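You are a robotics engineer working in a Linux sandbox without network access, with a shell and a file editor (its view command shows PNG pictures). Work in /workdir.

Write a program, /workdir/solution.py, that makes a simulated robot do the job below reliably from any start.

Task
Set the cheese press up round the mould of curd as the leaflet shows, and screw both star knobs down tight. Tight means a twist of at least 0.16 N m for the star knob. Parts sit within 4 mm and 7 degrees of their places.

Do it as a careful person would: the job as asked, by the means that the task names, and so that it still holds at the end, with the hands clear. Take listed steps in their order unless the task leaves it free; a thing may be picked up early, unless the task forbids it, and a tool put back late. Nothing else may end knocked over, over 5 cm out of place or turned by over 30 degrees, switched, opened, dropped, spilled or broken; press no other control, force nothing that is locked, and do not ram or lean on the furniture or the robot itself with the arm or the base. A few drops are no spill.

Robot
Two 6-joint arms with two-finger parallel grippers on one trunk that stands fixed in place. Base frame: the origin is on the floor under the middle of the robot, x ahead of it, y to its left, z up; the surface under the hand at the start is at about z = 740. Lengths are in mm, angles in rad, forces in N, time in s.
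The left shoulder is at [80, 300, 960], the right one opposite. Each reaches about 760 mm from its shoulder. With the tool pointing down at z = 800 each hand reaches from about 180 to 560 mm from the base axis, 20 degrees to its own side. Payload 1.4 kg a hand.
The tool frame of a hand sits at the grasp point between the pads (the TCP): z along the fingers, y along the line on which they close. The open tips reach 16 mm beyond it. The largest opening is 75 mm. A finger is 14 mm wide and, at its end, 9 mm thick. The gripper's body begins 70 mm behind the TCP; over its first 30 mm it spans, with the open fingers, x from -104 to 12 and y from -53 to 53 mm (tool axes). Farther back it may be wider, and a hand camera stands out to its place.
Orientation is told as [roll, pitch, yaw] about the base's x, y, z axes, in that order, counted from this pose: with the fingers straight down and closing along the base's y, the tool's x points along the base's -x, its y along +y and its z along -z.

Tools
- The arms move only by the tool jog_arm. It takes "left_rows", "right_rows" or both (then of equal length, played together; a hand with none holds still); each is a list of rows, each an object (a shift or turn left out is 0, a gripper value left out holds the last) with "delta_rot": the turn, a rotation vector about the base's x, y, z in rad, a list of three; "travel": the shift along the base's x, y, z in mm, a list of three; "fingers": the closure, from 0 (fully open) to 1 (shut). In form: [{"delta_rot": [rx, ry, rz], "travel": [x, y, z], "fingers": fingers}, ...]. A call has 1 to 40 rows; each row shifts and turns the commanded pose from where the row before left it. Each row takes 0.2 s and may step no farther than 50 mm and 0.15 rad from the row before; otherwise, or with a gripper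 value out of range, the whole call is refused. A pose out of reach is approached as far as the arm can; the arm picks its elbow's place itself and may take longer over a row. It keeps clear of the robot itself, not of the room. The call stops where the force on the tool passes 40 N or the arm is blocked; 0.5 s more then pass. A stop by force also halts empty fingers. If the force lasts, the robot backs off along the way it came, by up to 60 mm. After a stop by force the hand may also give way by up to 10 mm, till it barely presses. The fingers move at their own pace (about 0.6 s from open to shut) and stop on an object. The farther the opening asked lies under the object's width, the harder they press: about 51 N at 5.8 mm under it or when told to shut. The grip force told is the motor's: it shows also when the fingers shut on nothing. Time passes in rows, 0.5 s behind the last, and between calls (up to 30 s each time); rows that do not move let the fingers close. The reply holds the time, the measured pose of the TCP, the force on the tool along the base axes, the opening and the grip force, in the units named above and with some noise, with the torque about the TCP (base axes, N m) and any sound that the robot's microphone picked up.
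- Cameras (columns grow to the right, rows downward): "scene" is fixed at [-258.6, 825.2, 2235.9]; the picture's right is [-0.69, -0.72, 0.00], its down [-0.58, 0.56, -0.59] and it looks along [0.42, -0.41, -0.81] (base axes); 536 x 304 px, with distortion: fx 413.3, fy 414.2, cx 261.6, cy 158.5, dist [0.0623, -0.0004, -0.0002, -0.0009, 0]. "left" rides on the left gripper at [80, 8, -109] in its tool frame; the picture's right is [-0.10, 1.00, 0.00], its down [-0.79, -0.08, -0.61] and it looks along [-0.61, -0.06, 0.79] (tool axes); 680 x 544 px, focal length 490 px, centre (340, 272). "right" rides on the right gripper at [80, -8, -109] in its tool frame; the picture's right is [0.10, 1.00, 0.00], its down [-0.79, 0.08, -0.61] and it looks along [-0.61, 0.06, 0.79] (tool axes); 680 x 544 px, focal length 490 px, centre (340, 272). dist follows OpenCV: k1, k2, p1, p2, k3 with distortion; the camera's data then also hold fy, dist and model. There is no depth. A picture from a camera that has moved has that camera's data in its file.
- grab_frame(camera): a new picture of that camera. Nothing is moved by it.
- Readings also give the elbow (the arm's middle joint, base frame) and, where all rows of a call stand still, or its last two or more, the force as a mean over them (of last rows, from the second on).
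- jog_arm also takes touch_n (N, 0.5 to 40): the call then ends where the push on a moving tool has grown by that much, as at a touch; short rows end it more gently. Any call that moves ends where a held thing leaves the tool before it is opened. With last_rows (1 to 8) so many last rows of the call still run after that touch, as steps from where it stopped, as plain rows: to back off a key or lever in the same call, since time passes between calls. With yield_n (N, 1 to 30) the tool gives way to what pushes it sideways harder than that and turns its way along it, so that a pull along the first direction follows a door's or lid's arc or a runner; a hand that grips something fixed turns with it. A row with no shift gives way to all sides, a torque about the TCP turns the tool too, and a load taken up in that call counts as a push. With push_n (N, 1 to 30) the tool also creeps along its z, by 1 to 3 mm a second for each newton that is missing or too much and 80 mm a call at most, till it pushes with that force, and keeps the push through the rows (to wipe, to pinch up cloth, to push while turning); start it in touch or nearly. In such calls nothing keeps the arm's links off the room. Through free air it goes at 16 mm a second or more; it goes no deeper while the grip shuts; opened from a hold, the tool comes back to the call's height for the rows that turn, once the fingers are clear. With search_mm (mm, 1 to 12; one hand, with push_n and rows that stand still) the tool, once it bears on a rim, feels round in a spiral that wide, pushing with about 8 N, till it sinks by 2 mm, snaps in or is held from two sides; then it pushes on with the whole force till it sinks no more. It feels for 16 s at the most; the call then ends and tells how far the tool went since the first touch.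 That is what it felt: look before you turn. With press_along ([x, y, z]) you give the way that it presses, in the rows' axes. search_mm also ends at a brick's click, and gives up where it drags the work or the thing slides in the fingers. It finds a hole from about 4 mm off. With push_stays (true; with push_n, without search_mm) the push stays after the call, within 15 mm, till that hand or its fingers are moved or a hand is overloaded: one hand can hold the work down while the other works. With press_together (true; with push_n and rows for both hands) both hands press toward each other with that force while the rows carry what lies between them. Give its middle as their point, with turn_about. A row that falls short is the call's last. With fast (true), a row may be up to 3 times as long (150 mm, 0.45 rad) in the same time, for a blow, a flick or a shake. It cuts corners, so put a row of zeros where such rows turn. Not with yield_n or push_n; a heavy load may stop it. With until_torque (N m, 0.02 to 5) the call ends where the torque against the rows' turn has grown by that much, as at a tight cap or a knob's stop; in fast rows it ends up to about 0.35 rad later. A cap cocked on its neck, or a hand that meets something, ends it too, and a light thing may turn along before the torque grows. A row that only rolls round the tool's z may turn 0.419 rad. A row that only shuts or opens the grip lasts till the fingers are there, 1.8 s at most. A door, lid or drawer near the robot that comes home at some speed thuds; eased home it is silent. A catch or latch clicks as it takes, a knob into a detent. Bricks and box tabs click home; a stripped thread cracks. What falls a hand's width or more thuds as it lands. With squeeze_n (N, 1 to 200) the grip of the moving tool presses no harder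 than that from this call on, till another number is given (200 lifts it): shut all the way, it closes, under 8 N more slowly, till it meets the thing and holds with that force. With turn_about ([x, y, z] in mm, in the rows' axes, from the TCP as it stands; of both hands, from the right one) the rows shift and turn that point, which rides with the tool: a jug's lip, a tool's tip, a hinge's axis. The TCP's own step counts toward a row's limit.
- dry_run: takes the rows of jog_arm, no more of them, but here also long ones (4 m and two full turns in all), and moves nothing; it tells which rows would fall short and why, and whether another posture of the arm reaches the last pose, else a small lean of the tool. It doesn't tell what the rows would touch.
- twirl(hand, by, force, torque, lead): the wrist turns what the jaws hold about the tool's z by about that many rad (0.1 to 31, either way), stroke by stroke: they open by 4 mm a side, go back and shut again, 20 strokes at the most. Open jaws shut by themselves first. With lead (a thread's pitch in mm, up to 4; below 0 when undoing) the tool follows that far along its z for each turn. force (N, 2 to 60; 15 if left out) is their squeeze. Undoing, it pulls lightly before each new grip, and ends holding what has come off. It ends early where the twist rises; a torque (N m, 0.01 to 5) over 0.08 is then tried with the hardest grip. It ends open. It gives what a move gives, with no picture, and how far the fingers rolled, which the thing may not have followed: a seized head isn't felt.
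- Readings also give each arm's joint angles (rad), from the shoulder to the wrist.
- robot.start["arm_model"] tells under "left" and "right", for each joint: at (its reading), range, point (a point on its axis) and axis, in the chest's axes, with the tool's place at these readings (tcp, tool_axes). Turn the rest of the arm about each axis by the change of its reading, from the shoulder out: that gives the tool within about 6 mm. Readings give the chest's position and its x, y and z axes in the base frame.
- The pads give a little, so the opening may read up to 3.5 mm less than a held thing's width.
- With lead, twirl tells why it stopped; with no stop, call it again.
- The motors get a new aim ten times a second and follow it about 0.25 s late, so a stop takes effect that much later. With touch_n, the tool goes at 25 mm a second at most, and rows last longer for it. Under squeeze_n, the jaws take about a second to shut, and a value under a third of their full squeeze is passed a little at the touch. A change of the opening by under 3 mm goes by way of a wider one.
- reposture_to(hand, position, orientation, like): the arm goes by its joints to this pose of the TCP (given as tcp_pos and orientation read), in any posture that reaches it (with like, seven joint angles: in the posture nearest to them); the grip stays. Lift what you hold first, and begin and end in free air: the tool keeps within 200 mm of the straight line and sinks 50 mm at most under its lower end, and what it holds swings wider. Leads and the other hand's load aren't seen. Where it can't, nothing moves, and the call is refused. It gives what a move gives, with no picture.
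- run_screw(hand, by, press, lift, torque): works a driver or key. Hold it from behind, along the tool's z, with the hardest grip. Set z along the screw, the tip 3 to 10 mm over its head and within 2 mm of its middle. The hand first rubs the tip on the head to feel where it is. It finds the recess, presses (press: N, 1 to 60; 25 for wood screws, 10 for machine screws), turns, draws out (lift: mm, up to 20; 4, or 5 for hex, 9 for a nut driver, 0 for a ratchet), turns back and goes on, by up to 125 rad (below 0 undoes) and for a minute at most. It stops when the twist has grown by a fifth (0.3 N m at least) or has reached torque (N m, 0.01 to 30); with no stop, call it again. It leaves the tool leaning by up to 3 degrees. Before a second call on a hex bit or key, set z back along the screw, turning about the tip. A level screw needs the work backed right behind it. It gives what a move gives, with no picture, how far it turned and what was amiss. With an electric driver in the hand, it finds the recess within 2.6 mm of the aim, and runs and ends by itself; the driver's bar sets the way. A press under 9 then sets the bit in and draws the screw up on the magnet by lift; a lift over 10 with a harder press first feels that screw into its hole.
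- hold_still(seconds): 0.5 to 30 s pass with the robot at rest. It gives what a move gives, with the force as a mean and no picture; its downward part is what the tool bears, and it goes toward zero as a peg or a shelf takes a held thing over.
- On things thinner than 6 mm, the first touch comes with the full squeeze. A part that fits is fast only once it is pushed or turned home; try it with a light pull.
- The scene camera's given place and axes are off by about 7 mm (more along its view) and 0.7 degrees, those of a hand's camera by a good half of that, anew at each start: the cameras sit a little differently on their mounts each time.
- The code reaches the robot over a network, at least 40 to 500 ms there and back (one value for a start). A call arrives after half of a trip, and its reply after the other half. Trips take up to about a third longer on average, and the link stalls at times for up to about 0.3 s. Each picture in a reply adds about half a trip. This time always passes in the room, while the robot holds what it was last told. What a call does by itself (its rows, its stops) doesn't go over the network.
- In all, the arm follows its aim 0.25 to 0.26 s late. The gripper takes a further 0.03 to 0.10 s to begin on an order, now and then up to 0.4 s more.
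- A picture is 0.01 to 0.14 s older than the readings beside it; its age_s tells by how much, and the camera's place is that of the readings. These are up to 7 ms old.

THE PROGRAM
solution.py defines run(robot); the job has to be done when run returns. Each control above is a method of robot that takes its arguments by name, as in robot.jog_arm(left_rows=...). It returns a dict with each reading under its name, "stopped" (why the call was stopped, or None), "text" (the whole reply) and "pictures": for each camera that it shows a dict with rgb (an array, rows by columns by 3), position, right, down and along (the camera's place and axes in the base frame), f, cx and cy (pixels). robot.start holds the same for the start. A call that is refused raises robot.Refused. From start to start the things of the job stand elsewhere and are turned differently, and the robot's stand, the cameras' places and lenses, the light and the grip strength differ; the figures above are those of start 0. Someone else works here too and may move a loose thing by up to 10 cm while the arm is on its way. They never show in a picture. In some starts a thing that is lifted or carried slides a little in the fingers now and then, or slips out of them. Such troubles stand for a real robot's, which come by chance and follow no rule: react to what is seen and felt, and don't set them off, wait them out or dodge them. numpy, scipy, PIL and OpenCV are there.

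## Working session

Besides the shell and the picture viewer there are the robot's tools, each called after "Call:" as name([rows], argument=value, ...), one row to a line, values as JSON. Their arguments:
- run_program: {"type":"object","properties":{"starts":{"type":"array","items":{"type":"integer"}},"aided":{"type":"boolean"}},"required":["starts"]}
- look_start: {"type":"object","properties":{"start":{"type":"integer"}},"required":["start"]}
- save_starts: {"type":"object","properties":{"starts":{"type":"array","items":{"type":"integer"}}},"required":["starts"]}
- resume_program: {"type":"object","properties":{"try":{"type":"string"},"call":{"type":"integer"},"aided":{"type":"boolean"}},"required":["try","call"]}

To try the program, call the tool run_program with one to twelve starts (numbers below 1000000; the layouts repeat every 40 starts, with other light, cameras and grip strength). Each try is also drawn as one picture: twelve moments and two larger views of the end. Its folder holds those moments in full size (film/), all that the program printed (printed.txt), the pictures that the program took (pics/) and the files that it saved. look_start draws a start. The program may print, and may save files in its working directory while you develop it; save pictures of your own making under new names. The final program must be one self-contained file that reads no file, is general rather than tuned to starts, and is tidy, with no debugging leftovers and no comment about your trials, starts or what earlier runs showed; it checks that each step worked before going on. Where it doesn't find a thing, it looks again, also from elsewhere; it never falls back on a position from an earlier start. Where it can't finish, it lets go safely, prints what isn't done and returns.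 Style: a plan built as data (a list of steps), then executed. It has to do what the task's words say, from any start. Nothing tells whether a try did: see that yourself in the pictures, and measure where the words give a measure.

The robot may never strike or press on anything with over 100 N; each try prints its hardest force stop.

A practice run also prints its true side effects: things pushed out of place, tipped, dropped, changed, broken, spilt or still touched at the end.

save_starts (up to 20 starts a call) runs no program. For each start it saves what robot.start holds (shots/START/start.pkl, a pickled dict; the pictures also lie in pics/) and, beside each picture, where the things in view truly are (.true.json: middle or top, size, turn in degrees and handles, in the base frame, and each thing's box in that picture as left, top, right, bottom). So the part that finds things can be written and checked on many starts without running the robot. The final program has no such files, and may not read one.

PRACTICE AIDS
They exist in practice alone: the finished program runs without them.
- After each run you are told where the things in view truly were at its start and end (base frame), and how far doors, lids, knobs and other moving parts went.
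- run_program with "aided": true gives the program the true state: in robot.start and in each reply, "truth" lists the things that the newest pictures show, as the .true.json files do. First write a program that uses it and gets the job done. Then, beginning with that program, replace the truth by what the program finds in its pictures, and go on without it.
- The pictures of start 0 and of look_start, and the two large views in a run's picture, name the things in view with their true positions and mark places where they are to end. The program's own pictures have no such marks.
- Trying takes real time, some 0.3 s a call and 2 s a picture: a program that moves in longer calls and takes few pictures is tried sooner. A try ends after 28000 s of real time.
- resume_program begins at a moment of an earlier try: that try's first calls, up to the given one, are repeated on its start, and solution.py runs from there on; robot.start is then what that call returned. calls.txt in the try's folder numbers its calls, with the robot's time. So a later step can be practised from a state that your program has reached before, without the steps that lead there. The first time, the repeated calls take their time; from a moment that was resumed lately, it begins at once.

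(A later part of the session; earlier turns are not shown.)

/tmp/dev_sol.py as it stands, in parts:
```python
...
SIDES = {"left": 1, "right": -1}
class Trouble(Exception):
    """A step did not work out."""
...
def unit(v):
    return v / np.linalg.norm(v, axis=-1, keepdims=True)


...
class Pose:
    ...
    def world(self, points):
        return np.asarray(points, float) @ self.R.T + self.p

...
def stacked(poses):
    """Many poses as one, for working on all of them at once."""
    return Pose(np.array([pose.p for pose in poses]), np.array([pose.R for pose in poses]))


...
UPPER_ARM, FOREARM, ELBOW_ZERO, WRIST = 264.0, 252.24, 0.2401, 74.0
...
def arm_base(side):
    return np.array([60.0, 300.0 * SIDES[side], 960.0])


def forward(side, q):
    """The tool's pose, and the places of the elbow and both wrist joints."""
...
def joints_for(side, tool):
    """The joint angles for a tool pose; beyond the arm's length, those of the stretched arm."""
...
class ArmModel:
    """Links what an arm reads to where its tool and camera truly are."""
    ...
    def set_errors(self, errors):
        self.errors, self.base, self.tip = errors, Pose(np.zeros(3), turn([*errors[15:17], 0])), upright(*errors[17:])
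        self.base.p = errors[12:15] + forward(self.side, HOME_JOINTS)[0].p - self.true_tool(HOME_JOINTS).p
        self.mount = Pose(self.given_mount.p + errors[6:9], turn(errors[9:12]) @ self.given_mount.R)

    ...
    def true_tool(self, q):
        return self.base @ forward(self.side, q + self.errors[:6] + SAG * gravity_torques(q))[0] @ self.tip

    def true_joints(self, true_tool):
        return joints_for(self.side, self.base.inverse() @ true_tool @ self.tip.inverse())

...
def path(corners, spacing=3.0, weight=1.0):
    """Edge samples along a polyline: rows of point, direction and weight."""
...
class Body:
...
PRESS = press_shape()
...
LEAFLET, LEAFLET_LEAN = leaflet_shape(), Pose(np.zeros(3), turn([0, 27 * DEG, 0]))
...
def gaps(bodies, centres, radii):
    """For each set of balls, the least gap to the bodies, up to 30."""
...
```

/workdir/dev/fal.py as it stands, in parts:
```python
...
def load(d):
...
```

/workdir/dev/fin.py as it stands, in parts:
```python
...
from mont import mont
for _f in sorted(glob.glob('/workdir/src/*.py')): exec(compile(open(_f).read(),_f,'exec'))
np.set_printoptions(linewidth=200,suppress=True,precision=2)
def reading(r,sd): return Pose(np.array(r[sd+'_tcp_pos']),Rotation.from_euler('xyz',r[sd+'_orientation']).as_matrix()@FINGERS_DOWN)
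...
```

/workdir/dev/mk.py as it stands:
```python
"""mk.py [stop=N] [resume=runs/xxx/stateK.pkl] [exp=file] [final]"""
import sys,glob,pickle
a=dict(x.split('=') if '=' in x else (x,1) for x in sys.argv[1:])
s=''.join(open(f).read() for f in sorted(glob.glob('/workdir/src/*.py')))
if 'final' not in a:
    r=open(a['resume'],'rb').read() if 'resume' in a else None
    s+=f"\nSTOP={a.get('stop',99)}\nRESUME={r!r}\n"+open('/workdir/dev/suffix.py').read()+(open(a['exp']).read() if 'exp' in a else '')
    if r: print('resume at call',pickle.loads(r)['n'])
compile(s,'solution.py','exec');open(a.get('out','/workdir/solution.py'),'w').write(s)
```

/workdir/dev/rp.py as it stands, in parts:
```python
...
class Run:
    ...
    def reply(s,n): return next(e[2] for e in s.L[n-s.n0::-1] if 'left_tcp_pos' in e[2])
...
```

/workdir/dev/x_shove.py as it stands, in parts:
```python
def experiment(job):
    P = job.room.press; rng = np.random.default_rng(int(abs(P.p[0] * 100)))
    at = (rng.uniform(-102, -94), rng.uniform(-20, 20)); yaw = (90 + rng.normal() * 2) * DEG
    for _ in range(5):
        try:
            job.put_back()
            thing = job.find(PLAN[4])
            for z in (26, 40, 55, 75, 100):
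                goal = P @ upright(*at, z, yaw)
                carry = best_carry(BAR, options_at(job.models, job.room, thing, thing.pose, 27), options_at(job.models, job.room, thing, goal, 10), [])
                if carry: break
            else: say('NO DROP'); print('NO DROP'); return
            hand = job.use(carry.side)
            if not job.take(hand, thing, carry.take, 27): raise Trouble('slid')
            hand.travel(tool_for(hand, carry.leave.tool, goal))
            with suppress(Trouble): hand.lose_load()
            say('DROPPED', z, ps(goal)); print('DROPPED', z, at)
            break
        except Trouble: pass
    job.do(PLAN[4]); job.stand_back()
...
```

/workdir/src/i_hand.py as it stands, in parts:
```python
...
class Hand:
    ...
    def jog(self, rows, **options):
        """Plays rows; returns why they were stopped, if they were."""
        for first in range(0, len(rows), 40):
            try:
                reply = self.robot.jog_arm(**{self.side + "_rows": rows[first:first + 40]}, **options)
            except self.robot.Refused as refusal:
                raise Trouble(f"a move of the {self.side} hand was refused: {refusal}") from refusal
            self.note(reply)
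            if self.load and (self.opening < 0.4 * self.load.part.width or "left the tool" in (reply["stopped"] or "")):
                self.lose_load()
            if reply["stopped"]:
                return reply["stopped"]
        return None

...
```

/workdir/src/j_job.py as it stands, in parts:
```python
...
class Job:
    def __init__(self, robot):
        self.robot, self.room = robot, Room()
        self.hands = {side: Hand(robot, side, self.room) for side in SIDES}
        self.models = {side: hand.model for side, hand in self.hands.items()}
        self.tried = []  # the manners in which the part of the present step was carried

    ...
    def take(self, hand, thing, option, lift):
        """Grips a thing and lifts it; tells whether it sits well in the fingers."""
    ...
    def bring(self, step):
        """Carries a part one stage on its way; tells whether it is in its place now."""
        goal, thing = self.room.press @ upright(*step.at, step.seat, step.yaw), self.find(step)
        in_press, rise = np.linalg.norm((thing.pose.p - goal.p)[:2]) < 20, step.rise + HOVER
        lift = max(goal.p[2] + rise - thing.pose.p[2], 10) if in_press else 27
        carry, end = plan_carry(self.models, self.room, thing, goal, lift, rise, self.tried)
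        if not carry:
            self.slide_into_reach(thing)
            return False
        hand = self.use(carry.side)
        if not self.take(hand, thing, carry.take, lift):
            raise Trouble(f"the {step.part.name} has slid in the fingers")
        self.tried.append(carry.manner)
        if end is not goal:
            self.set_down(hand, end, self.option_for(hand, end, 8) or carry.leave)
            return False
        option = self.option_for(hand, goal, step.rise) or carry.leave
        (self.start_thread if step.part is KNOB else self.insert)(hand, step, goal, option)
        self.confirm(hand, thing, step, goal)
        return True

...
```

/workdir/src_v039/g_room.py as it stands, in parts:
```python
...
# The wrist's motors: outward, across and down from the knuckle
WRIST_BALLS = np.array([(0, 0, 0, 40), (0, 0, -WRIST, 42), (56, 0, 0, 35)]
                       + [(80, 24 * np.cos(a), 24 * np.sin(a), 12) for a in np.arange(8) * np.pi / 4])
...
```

View /workdir/runs/041_start198/film/10_343s.png

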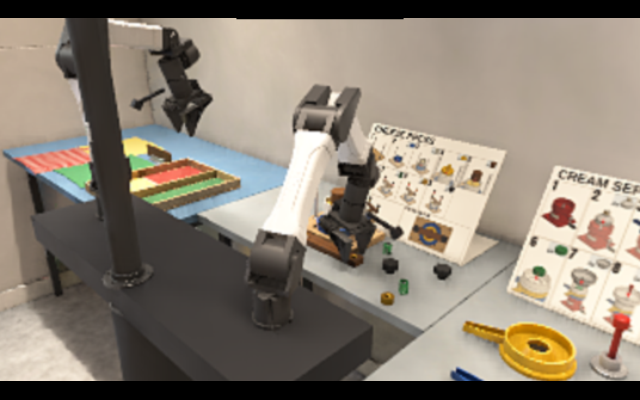

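```bash
cd /workdir/dev && export OMP_NUM_THREADS=1 && cat > lean2.py <<'EOF'
from fal import *
np.set_printoptions(linewidth=200,suppress=True,precision=1)
out=[]
for d in sorted(glob.glob('/workdir/runs/0[123][0-9]_*')):
    S=sorted(glob.glob(d+'/state*.pkl'))
    if not S or not os.path.exists(d+'/log.pkl'): continue
    try: st=pickle.load(open(S[-1],'rb'));L=pickle.load(open(d+'/log.pkl','rb'));P=Pose(*st['press']);B=[Body(PRESS,P),Body(LEAFLET,Pose(*st['leaf']))]
    except Exception as e: continue
    for sd in SIDES:
        M=ArmModel(sd)
        try: M.set_errors(st['hands'][sd][1])
        except Exception: continue
        E=[(n,e[2]) for n,e in enumerate(L) if e[0]=='jog_arm' and sd+'_rows' in e[1]]
        if not E: continue
        q=np.array([joints_for(sd,reading(r,sd)) for n,r in E]);T=stacked([M.true_tool(x) for x in q])
        el,wr,kn=M.base.world(forward(sd,M.true_joints(T))[1])
        down=(kn-wr)/WRIST;ac=unit((kn-arm_base(sd))[:,[1,0,2]]*[-1,1,0]);c=kn+68*np.cross(down,ac)
        for k,b in enumerate(B):
            g=gaps([b],c[:,None],np.array([35.]));i=g.argmin()
            out.append((round(g[i],1),d[14:],sd,k,E[i][0],'leant' in E[i][1]['text']))
for o in sorted(out)[:25]: print(o)
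print(len(out))
EOF
python lean2.py; ls -t *.py | head -30
```

```text
(np.float64(2.6), '024_start134', 'right', 0, 75, False)
(np.float64(7.0), '025_start146', 'left', 0, 65, False)
(np.float64(9.4), '026_start186', 'left', 0, 67, False)
(np.float64(9.9), '020_start52', 'left', 0, 67, False)
(np.float64(10.6), '018_start52', 'left', 0, 65, False)
(np.float64(11.7), '025_start156', 'left', 0, 64, False)
(np.float64(11.7), '030_start235', 'left', 0, 68, False)
(np.float64(12.0), '030_start214', 'right', 0, 69, False)
(np.float64(12.6), '017_start95', 'right', 0, 66, False)
(np.float64(12.7), '015_start65', 'left', 0, 60, False)
(np.float64(12.9), '017_start89', 'right', 0, 64, False)
(np.float64(13.2), '025_start150', 'left', 0, 75, False)
(np.float64(13.3), '024_start136', 'left', 0, 65, False)
(np.float64(13.8), '025_start142', 'left', 0, 64, False)
(np.float64(13.9), '036_start267', 'left', 0, 67, False)
(np.float64(14.1), '026_start163', 'left', 0, 64, False)
(np.float64(14.4), '022_start100', 'left', 0, 64, False)
(np.float64(14.5), '022_start105', 'left', 0, 61, False)
(np.float64(15.5), '017_start83', 'left', 0, 62, False)
(np.float64(15.8), '025_start149', 'left', 0, 61, False)
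(np.float64(16.0), '017_start80', 'left', 0, 71, False)
(np.float64(16.1), '036_start243', 'left', 0, 65, False)
(np.float64(16.3), '024_start133', 'left', 0, 168, False)
(np.float64(16.6), '022_start119', 'right', 0, 69, False)
(np.float64(17.0), '018_start40', 'left', 0, 66, False)
328
lean2.py
lean.py
x_shove.py
shv.py
final_v039.py
x_drop.py
x_top.py
lie.py
fal.py
suffix.py
x_perch.py
final_v032.py
x_tight.py
g4.py
g3.py
g2.py
g1.py
restate.py
f6.py
f5.py
f4.py
f3.py
f2.py
f1.py
c6.py
c5.py
x_reach.py
c4.py
c3.py
c2.py
```

```bash
cd /workdir/dev && grep -l "plan_strokes" *.py; grep -l "plan_carry" *.py; cat lays.py | head -30; cat g3.py g4.py | head -80
```

```text
final_v032.py
final_v039.py
u14.py
x_tight.py
b1.py
c2.py
f6.py
final_v032.py
final_v039.py
lie.py
shv.py
suffix.py
u14.py
v4.py
x_drop.py
import json
KIND=dict(tray=TRAY,mould=MOULD,follower=FOLLOWER,block=BLOCK,bar=BAR,spring=SPRING,collar=COLLAR,knob=KNOB)
def layout(k):
    T={}
    for f in glob.glob(f'/workdir/shots/{k}/**/*.true.json',recursive=True):
        d=json.load(open(f));d=d if isinstance(d,list) else d.get('things',d)
        for t in d: T[(t['name'],tuple(t['centre']))]=t
    N={t['name']:t for t in T.values()}
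    for n,o in (('cream spout',(-127,-565)),('linen tray',(-166,657)),('separator leaflet',(143,-675))):
        if n in N: c=np.array(N[n]['centre'][:2])-o
    room=Room();room.press=upright(*c);lf=N.get('press leaflet',dict(centre=c+[190,-150],yaw=-90))
    room.fixtures=[STAND,Body(PRESS,room.press),Body(NEIGHBOURS,room.press),Body(LEAFLET,upright(*lf['centre'][:2],yaw=(lf['yaw']+90)*DEG)@upright(-96.5,0,0)@LEAFLET_LEAN)]
    room.things=[Thing(KIND[t['name'].split()[-1]],upright(*t['centre'][:2],yaw=t['yaw']*DEG)) for t in T.values() if t['name'].split()[-1] in KIND and t['name'] not in('linen tray','tap block')]
    return room
from rp import *
import re
class Weighted(Group):
    w=1
    def edges(self, eye):
        rows = [(body, body.shape.edges(body.pose.local(eye))) for body in self.solids]
        return np.vstack([np.c_[b.pose.world(e[:, :3]), e[:, 3:6] @ b.pose.R.T, e[:, 6]*(self.wp if b.shape is PRESS else self.w)] for b, e in rows])
def rod(at):
    dr=Drum(4.6,160,ROD_TOP,at=at);return Shape([dr],[ring(3.3,ROD_TOP,at,.5)],[dr])
VAR=[(1,1),(1,.4),(2.5,1),(1.5,.3)]
O=[]
for d in sorted(glob.glob('/workdir/runs/02[456]*'))[int(sys.argv[1])::2]:
    if not glob.glob(d+'/state5.pkl'): continue
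    R=Run(d);L=open(d+'/lines.txt').read().split('\n');k=0;cnt=0
    for l in L:
        if ' STATE ' in l: k=int(l.split()[-1]);cnt=0
        x=re.search(r'\[(\d+)\] lined (spring|collar|star knob)',l)
        if x and cnt<2:
            cnt+=1;n=int(x[1]);room=R.room(n);v=R.view(n).between_fingers();st=PLAN[k];top=room.press.world([*st.at,ROD_TOP])
            ld=[Body(st.part.bulk,Pose(top+UP*3,np.eye(3)))];row=[];u=unit(np.cross(v.tool.R[:,1],UP));w=np.cross(UP,u);u*=np.sign(u@v.tool.R[:,2])
            for wp,wl in VAR:
                G=Weighted(room.assembly());G.wp,G.w=wp,wl
                b=max(fit_widely(v,G,[ORIGIN],[2.5]*3+[.005]*3,ld,v.camera),key=lambda m:m.merit);row.append([(b.pose.world(top)-top)@u,(b.pose.world(top)-top)@w,(b.pose.world(top)-top)[2],b.score])
            oth=[Body(x.shape,b.pose@x.pose) for x in room.assembly()[1:]]+ld
            r=max(fit_widely(v,rod(st.at),[b.pose@room.press],[.3,2.5,.3,1e-4,1e-4,1e-4],oth,Pose(top,np.c_[np.cross(w,UP),w,UP])),key=lambda m:m.merit)
            lat=(r.pose.world([*st.at,ROD_TOP])-top)@w;row=np.array(row);row[:,1]-=lat
            O.append((d[-12:],n,k,row,r.score));print(d[-12:],n,k,'lat',row[:,1].round(1),'depth',row[:,0].round(1),'sc',row[:,3].round(2),round(r.score,2),flush=True)
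pickle.dump(O,open(f'/workdir/dev/g3_{sys.argv[1]}.pkl','wb'))
import re,numpy as np
np.set_printoptions(linewidth=200,suppress=True,precision=2)
O=[]
for l in open('o1.txt').readlines()+open('o2.txt').readlines():
    g=re.findall(r'\[(.*?)\]',l)
    if len(g)==3: O.append((l.split()[:3],np.array([x.split() for x in g],float),l.split()[-1]))
for nm,ks in (('spring',(5,6)),('collar',(7,8)),('knob',(9,10))):
    A=np.array([o[1] for o in O if int(o[0][2]) in ks]);print(nm,len(A))
    print('  lat rms',np.sqrt((A[:,0]**2).mean(0)),'>1:',(np.abs(A[:,0])>1).sum(0),'>2:',(np.abs(A[:,0])>2).sum(0))
    print('  depth mean',A[:,1].mean(0),'std',A[:,1].std(0),'score',A[:,2].mean(0),A[:,2].min(0))
for o in O:
    if np.abs(o[1][0]).max()>1.3 or np.ptp(o[1][1])>1.6: print(o[0],*o[1],o[2])
```

```bash
cd /workdir/dev && cat u14.py; cat c2.py | head -50; tail -5 u14a.txt c2_1.txt
```

```text
from fin import *
exec(open('dev/lays.py').read())
M={s:ArmModel(s) for s in SIDES}
def test(k,only=None):
    room=layout(k);out=[];t0=time.time()
    for i,step in enumerate(PLAN[:11]):
        part=step.part;goal=room.press@upright(*step.at,step.seat,step.yaw);c=room.loose(part);rise=step.entry-step.seat
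        if not c: continue
        th=max(c,key=lambda t:t.pose.p[1]);s=part.name.split()[-1][:4];tried=[]
        for it in range(3 if only is None or i in only else 0):
            lift=max(goal.p[2]+rise+HOVER-th.pose.p[2],10) if np.linalg.norm((th.pose.p-goal.p)[:2])<20 else 27
            ca,end=plan_carry(M,room,th,goal,lift,rise+HOVER,tried)
            if not ca: s+=f' FAIL{th.pose.p[:2]}';break
            grip=grip_pose(*ca.manner[1:]);b=with_load(hand_balls(ca.side,part.width),part,grip.inverse());tried.append(ca.manner)
            r=route(M[ca.side],ca.take.tool.shifted(UP*lift),ca.leave.tool.shifted(UP*(rise+HOVER if end is goal else 16)),b,room.obstacles(th)+[TABLE_TOP])
            s+=f" {ca.side[0]}{ca.manner[2]/DEG:.0f}/{ca.cost:.1f}"+('' if r else ' NOROUTE');th.pose=ca.leave.tool@grip.inverse()
            if end is goal:break
        th.pose=goal;th.fitted=True
        if only is None or i in only: out.append(s)
    for th in room.things:
        if th.part is KNOB: sd,g,y=plan_strokes(M,room,th);out.append(f'{sd[0]}{len(y)}')
    print(k,room.press.p[:2],'|'.join(out),round(time.time()-t0),flush=True)
if __name__=='__main__':
    only=eval(sys.argv[1])
    for k in map(int,sys.argv[2:]): test(k,only)
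from fin import *
exec(open('dev/lays.py').read())
M={s:ArmModel(s) for s in SIDES}
rng=np.random.default_rng(int(sys.argv[1]))
def case(k,i,rng):
    room=layout(k)
    for j,step in enumerate(PLAN[:i+1]):
        part=step.part;goal=room.press@upright(*step.at,step.seat,step.yaw);c=room.loose(part)
        if not c: return None
        th=max(c,key=lambda t:t.pose.p[1])
        if j<i: th.pose=goal;th.fitted=True
    for _ in range(50):
        a=rng.uniform(0,6.28);d=rng.uniform(60,100);p=th.pose.shifted(d*np.array([np.cos(a),np.sin(a),0]))
        b=part_balls(part)
        if p.p[0]>180+part.radius*(part is not BAR) and gaps(room.obstacles(th),p.world(b[:,:3])[None],b[:,3])[0]>1: break
    else: return None
    th.pose=p
    return room,th,goal,step
if __name__=='__main__':
  for n in range(int(sys.argv[2])):
    k=rng.integers(40);i=rng.choice([0,1,1,2,3,4,5,7,9]);c=case(k,i,rng)
    if not c: continue
    room,th,goal,step=c;t0=time.time()
    ca,end=plan_carry(M,room,th,goal,27,step.rise+HOVER,[])
    print(k,i,th.part.name,th.pose.p[:2].round(),(th.pose.p-room.press.p)[:2].round(),'FAIL' if not ca else f"{ca.side[0]}{ca.manner[2]/DEG:.0f}/{ca.cost:.1f} {'' if end is goal else 'via'}",round(time.time()-t0),flush=True)tail: option used in invalid context -- 5
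```

```bash
cd /workdir && export OMP_NUM_THREADS=1 && sed 's#/workdir/src/#/workdir/src_v039/#' dev/fin.py > dev/fin39.py && sed 's/from fin import/from fin39 import/' dev/u14.py > dev/u14old.py && PYTHONPATH=. python - <<'EOF'
from dev.ed import sub
sub('src/g_room.py',('(0, 0, -WRIST, 42), (56, 0, 0, 35)]','(0, 0, -WRIST, 42), (40, 0, 0, 33), (68, 0, 0, 35)]'))
EOF
(timeout 500 python dev/u14.py None $(seq 0 39) > /tmp/new.txt 2>&1 & timeout 500 python dev/u14old.py None $(seq 0 39) > /tmp/old.txt 2>&1; wait); wc -l /tmp/new.txt /tmp/old.txt; diff <(sed 's/ [0-9]*$//' /tmp/old.txt) <(sed 's/ [0-9]*$//' /tmp/new.txt)
```

```text
  12 /tmp/new.txt
  13 /tmp/old.txt
  25 total
13d12
< 12 [554.  45.] tray l25/1.8|moul l47/0.7|foll l35/0.2|bloc l35/1.9|bar r35/1.3 r68/3.2|spri l35/1.1|spri r42/1.2|coll l47/1.3|knob r53/1.6 l42/0.3|knob r42/0.3|l17|r17
```

```bash
cd /workdir && export OMP_NUM_THREADS=1 && grep -n "class Trouble" -B2 -A4 src/*.py && python - <<'EOF'
import pickle
L=pickle.load(open('runs/041_start198/log.pkl','rb'))
print(L[8][2]['text']); print(L[8][2].keys())
EOF
```

```text
src/a_kin.py-25-
src/a_kin.py-26-
src/a_kin.py:27:class Trouble(Exception):
src/a_kin.py-28-    """A step did not work out."""
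src/a_kin.py-29-
src/a_kin.py-30-
src/a_kin.py-31-# ---------------------------------------------------------------- geometry and kinematics
t: 338.4
left_tcp_pos: [332.8, 393.5, 1010.0]
left_orientation: [-0.016, -0.372, 0.037]
left_wrist_force: [-1.2, -1.0, -1.2]
left_torque: [0.06, 0.05, -0.01]
left_gripper_width: 62.5
left_finger_force: 0.1
left_joint angles: [-0.36, -0.096, 0.0, 1.798, 1.091, 1.44, -0.304]
left_elbow: [56.1, 299.8, 1223.2]
right_tcp_pos: [465.2, -142.3, 765.1]
right_orientation: [0.033, -0.274, 1.618]
right_wrist_force: [-2.3, -0.9, 1.7]
right_torque: [-0.03, 0.02, 0.03]
right_gripper_width: 59.9
right_finger_force: 0.0
right_joint angles: [0.361, 0.84, 0.0, 1.492, 0.756, 1.299, -1.253]
right_elbow: [265.7, -223.3, 1134.7]
right joints allow a turn about the tool's z of: [3.491, -0.698]
the right forearm leant on something, up to 5 N
chest position: [-0.2, -0.2, 960.1]
chest axes: [[1.0, 0.0, 0.0001], [0.0, 1.0, 0.0001], [-0.0001, -0.0001, 1.0]]
dict_keys(['stopped', 'text', 't', 'left_tcp_pos', 'left_orientation', 'left_wrist_force', 'left_torque', 'left_gripper_width', 'left_finger_force', 'left_joint angles', 'left_elbow', 'right_tcp_pos', 'right_orientation', 'right_wrist_force', 'right_torque', 'right_gripper_width', 'right_finger_force', 'right_joint angles', 'right_elbow', "right joints allow a turn about the tool's z of", 'the right forearm leant on something, up to 5 N', 'chest position', 'chest axes', 'pictures'])
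```

```bash
cd /workdir && export OMP_NUM_THREADS=1 && PYTHONPATH=. python - <<'EOF'
from dev.ed import sub
sub('src/i_hand.py',
('''            if reply["stopped"]:
                return reply["stopped"]
''','''            if reply["stopped"] or "leant on" in reply["text"]:
                return reply["stopped"] or "the arm leant on something"
'''))
sub('src/j_job.py',
('''        if not self.take(hand, thing, carry.take, lift):
            raise Trouble(f"the {step.part.name} has slid in the fingers")
        self.tried.append(carry.manner)
''','''        self.tried.append(carry.manner)
        if not self.take(hand, thing, carry.take, lift):
            self.tried.pop()  # sliding comes by chance, so the same manner gets another go
            raise Trouble(f"the {step.part.name} has slid in the fingers")
'''),
('# the manners in which the part of the present step was carried','# the manners in which the part of the present step was handled'))
EOF
sed -i 's/for z in (26, 40, 55, 75, 100):/for z in (26, 40, 55, 75, 100, 130):/' dev/x_shove.py
python dev/mk.py exp=dev/x_shove.py stop=5 resume=runs/030_start198/state4.pkl
```

```text
resume at call 180
```

Call:
resume_program(try="030_start198", call=180)

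```text
start 198: the program ran to its end; ended at 509 s after 91 calls; force stops 0; side effects: none; picture: runs/042_start198/film.png
truly, at the start (base frame, mm): whey tray middle [446.0, 227.0, 751.0], turned -168.0 degrees; curd mould middle [683.0, 185.0, 779.0], turned 48.0 degrees; press follower middle [504.0, 358.0, 763.0], turned 2.0 degrees; pusher block middle [410.0, 100.0, 761.0], turned 180.0 degrees; pressure bar middle [460.0, -53.0, 749.0], turned 90.0 degrees; press spring middle [436.0, -309.0, 756.0], turned 156.0 degrees; press spring middle [557.0, -172.0, 756.0], turned -61.0 degrees; brass collar middle [381.0, -305.0, 748.0], turned -31.0 degrees; star knob middle [489.0, -232.0, 754.0], turned 154.0 degrees; star knob middle [556.0, -334.0, 754.0], turned 63.0 degrees; cream spout middle [427.0, -570.0, 757.0], turned 100.0 degrees; linen tray middle [388.0, 652.0, 758.0], turned -90.0 degrees; press leaflet middle [734.0, -133.0, 873.0], turned -91.0 degrees; skim milk spout middle [263.0, -625.0, 757.0], turned 82.0 degrees; tap plug middle [493.0, -705.0, 799.0], turned 90.0 degrees; tap block middle [493.0, -705.0, 754.0], turned 90.0 degrees
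truly, at the end (base frame, mm): whey tray middle [554.0, -6.0, 773.0], turned 148.0 degrees; curd mould middle [555.0, -6.0, 806.0], turned 17.0 degrees; pusher block middle [555.0, -7.0, 852.0], turned 180.0 degrees; pressure bar middle [552.0, -4.0, 882.0], turned 90.0 degrees; press spring middle [436.0, -309.0, 756.0], turned 156.0 degrees; press spring middle [557.0, -172.0, 756.0], turned -61.0 degrees; brass collar middle [381.0, -305.0, 748.0], turned -31.0 degrees; star knob middle [489.0, -232.0, 754.0], turned 154.0 degrees; star knob middle [556.0, -334.0, 754.0], turned 63.0 degrees; cream spout middle [427.0, -570.0, 757.0], turned 100.0 degrees; linen tray middle [388.0, 652.0, 758.0], turned -90.0 degrees; skim milk spout middle [263.0, -625.0, 757.0], turned 82.0 degrees; tap plug middle [493.0, -705.0, 799.0], turned 90.0 degrees; tap block middle [493.0, -705.0, 754.0], turned 90.0 degrees
DROPPED 26 (-101.08501709926924, 16.524327347366295)
SHOVE ('left', array([ 3.3, 79.9,  0. ]))
calls 271 cpu 49 troubles 1
```

```bash
cd /workdir && cut -c1-200 runs/042_start198/lines.txt | grep -v "  mv\|load shift\|assembly" | head -70; grep -A9 SHOVE runs/042_start198/lines.txt | cut -c1-200
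```

```text
[183]   open r 75 -> 75.0 0.2 
[184]  scan 2s bar(462,-52)~3 coll(394,13)~3 spri(558,-171)~3
[186]   open r 60 -> 59.8 0.0 
[187]  match bar [461.9 -52.4 740.2] y90.1 l0.1 shift [ 0.1 -0.1 -0.2] sc 0.80 fill 0.75 n254
[189]  match bar [461.8 -51.6 740.5] y89.9 l0.2 shift [-0.1  0.8  0.4] sc 0.74 fill 0.72 n254
[191]   open r 0 -> 35.7 57.6 
[196]   open r 46 -> 46.5 0.0 
[196] TROUBLE the bar slipped out of the right hand
[196] DROPPED 26 [452.9  11.2 766. ] y89.2 l0.0
[196] STATE 4
[199]   open l 75 -> 74.9 0.1 
[204] fallen bar [454.4  11.  768.7] 3 20s [451.3  10.8 744.1] y87.5 l0.4 sc 0.70 n683
[206]  scan 1s coll(394,11)~3 spri(560,-171)~4 coll(385,-307)~4 bar(454,11)~3
[206] plan bar [454.1  10.7 740.1] y87.6 l0.0 None None 0s
[206] SHOVE ('left', '[ 443.9 -118.9  761.2] y177.6 l145.0', array([ 3.3, 79.9,  0. ]))
[207]   open l 0 -> 0.0 38.4 
[212]  creep 3 steps [ 0.5 -1.7 -2.3] then [ 0.5 -1.7 -2.3]
[217]   open l 75 -> 74.4 0.1 
[218]  scan 1s coll(394,11)~3 bar(456,88)~3
[218] plan bar [456.2  88.  739.8] y87.2 l0.0 left tilt 25 at (-55, 0, 14) cost 1.2 yaw -93>-30 [554.   -5.2 873. ] y-29.9 l0.0 6s
[220]   open l 60 -> 60.3 0.1 
[221]  match bar [455.3  86.2 739.5] y87.2 l0.0 shift [-0.9 -1.8 -0.3] sc 0.88 fill 0.89 n239
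[223]  match bar [454.3  84.2 739.8] y87.0 l0.1 shift [-1.  -2.1  0.4] sc 0.85 fill 0.88 n247
[226]   open l 0 -> 34.8 57.1 
[234]  creep 3 steps [ 0.5 -1.4  0.7] then [ 0.5 -1.4  0.7]
[235]   open l 46 -> 46.1 0.1 
[236] plan bar [554.7  -6.6 873. ] y150.3 l0.0 left tilt 68 at (-85, 0, 14) cost 3.5 yaw -30>-90 direct 2s
[238]   open l 60 -> 60.2 0.0 
[239]  match bar [553.8  -7.1 873.7] y150.5 l0.5 shift [-1.  -0.4  0.7] sc 0.89 fill 0.68 n141
[241]  match bar [554.1  -6.1 873.7] y150.1 l0.4 shift [0.4 0.9 0. ] sc 0.87 fill 0.65 n150
[244]   open l 0 -> 35.5 57.1 
[251]  creep 1 steps [-1.1  2.1  1.1] then [-1.1  2.1  1.1]
[254]  creep 2 steps [-0.8  0.8 -3.7] then [-0.8  0.8 -3.7]
[258]  creep 2 steps [-0.9 -0.1 -1.5] then [-0.9 -0.1 -1.5]
[259] lined bar (0, 0) [-0.5 -0.7  5.9] tilt 68 head -90
[264]  creep 5 steps [-0.5 -0.7 -0.4] then [-0.5 -0.7 -0.4]
[267]  creep 2 steps [ 0.6 -0.7 -1.9] then [ 0.6 -0.7 -1.9]
[267] lower bar OK [ 0.1 -1.4  0.1]
[268]   open l 46 -> 45.8 0.0 
[270] placed bar was [ -3.1  -1.3 133. ] y89.5 l0.0 seen [ -1.7   1.1 133.4] y89.5 l0.3 sc 0.89 fill 0.78 n138
[206] SHOVE ('left', '[ 443.9 -118.9  761.2] y177.6 l145.0', array([ 3.3, 79.9,  0. ]))
[207]   open l 0 -> 0.0 38.4 
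[208]   mv l 1 [ 444. -119.  811.] err [0.2 1.8 1.8] [ 0.1  0.1 -0.3] F [-1.8, 3.1, 0.1] w 0.0  
[209]   mv l 1 [ 444. -119.  771.] err [ 2.  -1.1  3.6] [-0.3  0.1  0. ] F [0.1, 0.6, -0.1] w 0.0  
[210]   mv l 1 [ 444. -119.  771.] err [ 0.1  0.8 -3.3] [ 0.1 -0.1  0. ] F [-4.2, 6.8, 2.0] w 0.0  
[211]   mv l 1 [ 444. -119.  764.] err [-0.3 -0.2  1.4] [-0.  -0.2 -0. ] F [-0.8, 2.3, -0.5] w 0.0  
[212]   mv l 1 [ 444. -119.  761.] err [ 0.5 -1.7 -2. ] [0.1 0.  0.4] F [0.8, 0.3, 0.6] w 0.0  
[212]  creep 3 steps [ 0.5 -1.7 -2.3] then [ 0.5 -1.7 -2.3]
[213]   mv l 1 [448. -23. 761.] err [-1.8 -4.4 -2.5] [-0.6 -0.  -0.2] F [1.4, -1.7, -0.7] w 0.0  
[214]   mv l 2 [446. -35. 809.] err [-1.4  7.  -2.8] [0.9 0.6 0. ] F [-0.3, -0.4, -0.6] w 0.0  
```

```bash
cd /workdir && python dev/mk.py final && awk 'length>120' solution.py | wc -l && python -m pyflakes solution.py 2>&1 | head; sed -n 1,30p solution.py; cp solution.py dev/final_v043.py; cp -r src src_v043; diff dev/final_v039.py solution.py
```

```text
0
python3.13: No module named pyflakes
"""Sets up the cheese press as its leaflet shows and screws both star knobs tight.

The hand cameras do all the finding. Each arm is first calibrated on the press itself; every part is then
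measured on the table, again in the fingers, and against its place before it is lowered.
Lengths are in mm, angles in rad. A body's origin is the middle of its underside.
"""
from contextlib import contextmanager, suppress
from copy import copy
from dataclasses import dataclass
from functools import lru_cache
from itertools import compress, cycle, islice, product

import cv2
import numpy as np
from scipy.optimize import least_squares
from scipy.sparse.csgraph import dijkstra
from scipy.spatial import ConvexHull
from scipy.spatial.transform import Rotation

TABLE = 740.0
AHEAD, LEFT, UP = np.eye(3)
LEVEL = AHEAD + LEFT  # as a factor, it keeps the level part of a vector
DEG = np.pi / 180
SIDES = {"left": 1, "right": -1}


class Trouble(Exception):
    """A step did not work out."""


944c944
< WRIST_BALLS = np.array([(0, 0, 0, 40), (0, 0, -WRIST, 42), (56, 0, 0, 35)]
---
> WRIST_BALLS = np.array([(0, 0, 0, 40), (0, 0, -WRIST, 42), (40, 0, 0, 33), (68, 0, 0, 35)]
1103a1104,1105
> # How shut fingers can meet the bar's end with a steep face: their heading against the bar's, and their tilt (degrees)
> SHOVES = [(0, 47), (0, 53), *product((90, -90), (35, 47, 20, 0))]
1266a1269,1283
> def plan_shove(models, room, thing):
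>     """The side, the first pose and the shift by which shut fingers push a hemmed-in bar out along its length."""
>     obstacles, load, plans = room.obstacles(thing), part_balls(BAR), []
>     for spin, far, side, (yaw, tilt) in product((0, np.pi), (80, 50), SIDES, SHOVES):
>         bar = spun(thing.pose, spin)
>         tool, shift = bar @ upright(-130, 0, 0, yaw * DEG) @ grip_pose((0, 0, 16), tilt * DEG), bar.R[:, 0] * far
>         poses = [tool.shifted(UP * BACK_OFF), *tool.way_to(tool.shifted(1.2 * shift), 10, 1)]
>         swept = np.array([pose.world(load[:, :3]) for pose in bar.way_to(bar.shifted(shift), 10, 1)])
>         if slack(models[side], poses).min() > 0.05 and gaps(obstacles, swept, load[:, 3]).min() > -3:
>             gap = clearance(models[side], poses, hand_balls(side, 0), obstacles).min()
>             outward = np.linalg.norm(bar.p + shift - room.press.p)
>             plans += [(outward + min(gap, 12), side, tool, shift)] if gap > 4 else []
>     return max(plans, key=lambda plan: plan[0])[1:] if plans else None
> 
> 
1408,1409c1425,1426
<             if reply["stopped"]:
<                 return reply["stopped"]
---
>             if reply["stopped"] or "leant on" in reply["text"]:
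>                 return reply["stopped"] or "the arm leant on something"
1415a1433
>         self.open_to(just_open(thing.part))
1583c1601
<         self.tried = []  # the manners in which the part of the present step was carried
---
>         self.tried = []  # the manners in which the part of the present step was handled
1781,1788c1799
<     def pull_closer(self, thing):
<         """Slides a thing that no hand can carry toward the robot, if it has a rim to be drawn by."""
<         plan = thing.part is MOULD and plan_pull(self.models, self.room, thing)
<         if not plan:
<             thing.doubt += 3
<             raise Trouble(f"no hand can bring the {thing.part.name} to its place")
<         side, option, shift = plan
<         hand = self.use(side)
---
>     def pull(self, hand, thing, option, shift):
1792a1804,1821
>     def shove(self, hand, thing, tool, shift):
>         hand.open_to(0)
>         hand.travel(tool.shifted(UP * BACK_OFF))
>         hand.move(tool.shifted(UP * 10), step=15)
>         hand.creep(tool)
>         thing.pose, thing.doubt = thing.pose.shifted(shift), 10
>         hand.push(tool.shifted(1.2 * shift), step=8, touch_n=TOUCH)
>         hand.move(hand.pose.shifted(-0.1 * shift), hand.pose.shifted(UP * BACK_OFF - 0.1 * shift), step=12)
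> 
>     def slide_into_reach(self, thing):
>         """Slides a thing that no hand can carry: the mould toward the robot, the bar out of a tight spot."""
>         planner, slide = {MOULD: (plan_pull, self.pull), BAR: (plan_shove, self.shove)}.get(thing.part, (None, None))
>         plan = planner and thing.on_table and planner(self.models, self.room, thing)
>         if not plan:
>             thing.doubt += 3
>             raise Trouble(f"no hand can bring the {thing.part.name} to its place")
>         slide(self.use(plan[0]), thing, *plan[1:])
> 
1877c1906
<             self.pull_closer(thing)
---
>             self.slide_into_reach(thing)
1879a1909
>         self.tried.append(carry.manner)
1880a1911
>             self.tried.pop()  # sliding comes by chance, so the same manner gets another go
1882d1912
<         self.tried.append(carry.manner)
1949c1979
<         for _ in range(8):
---
>         for _ in range(12):
```

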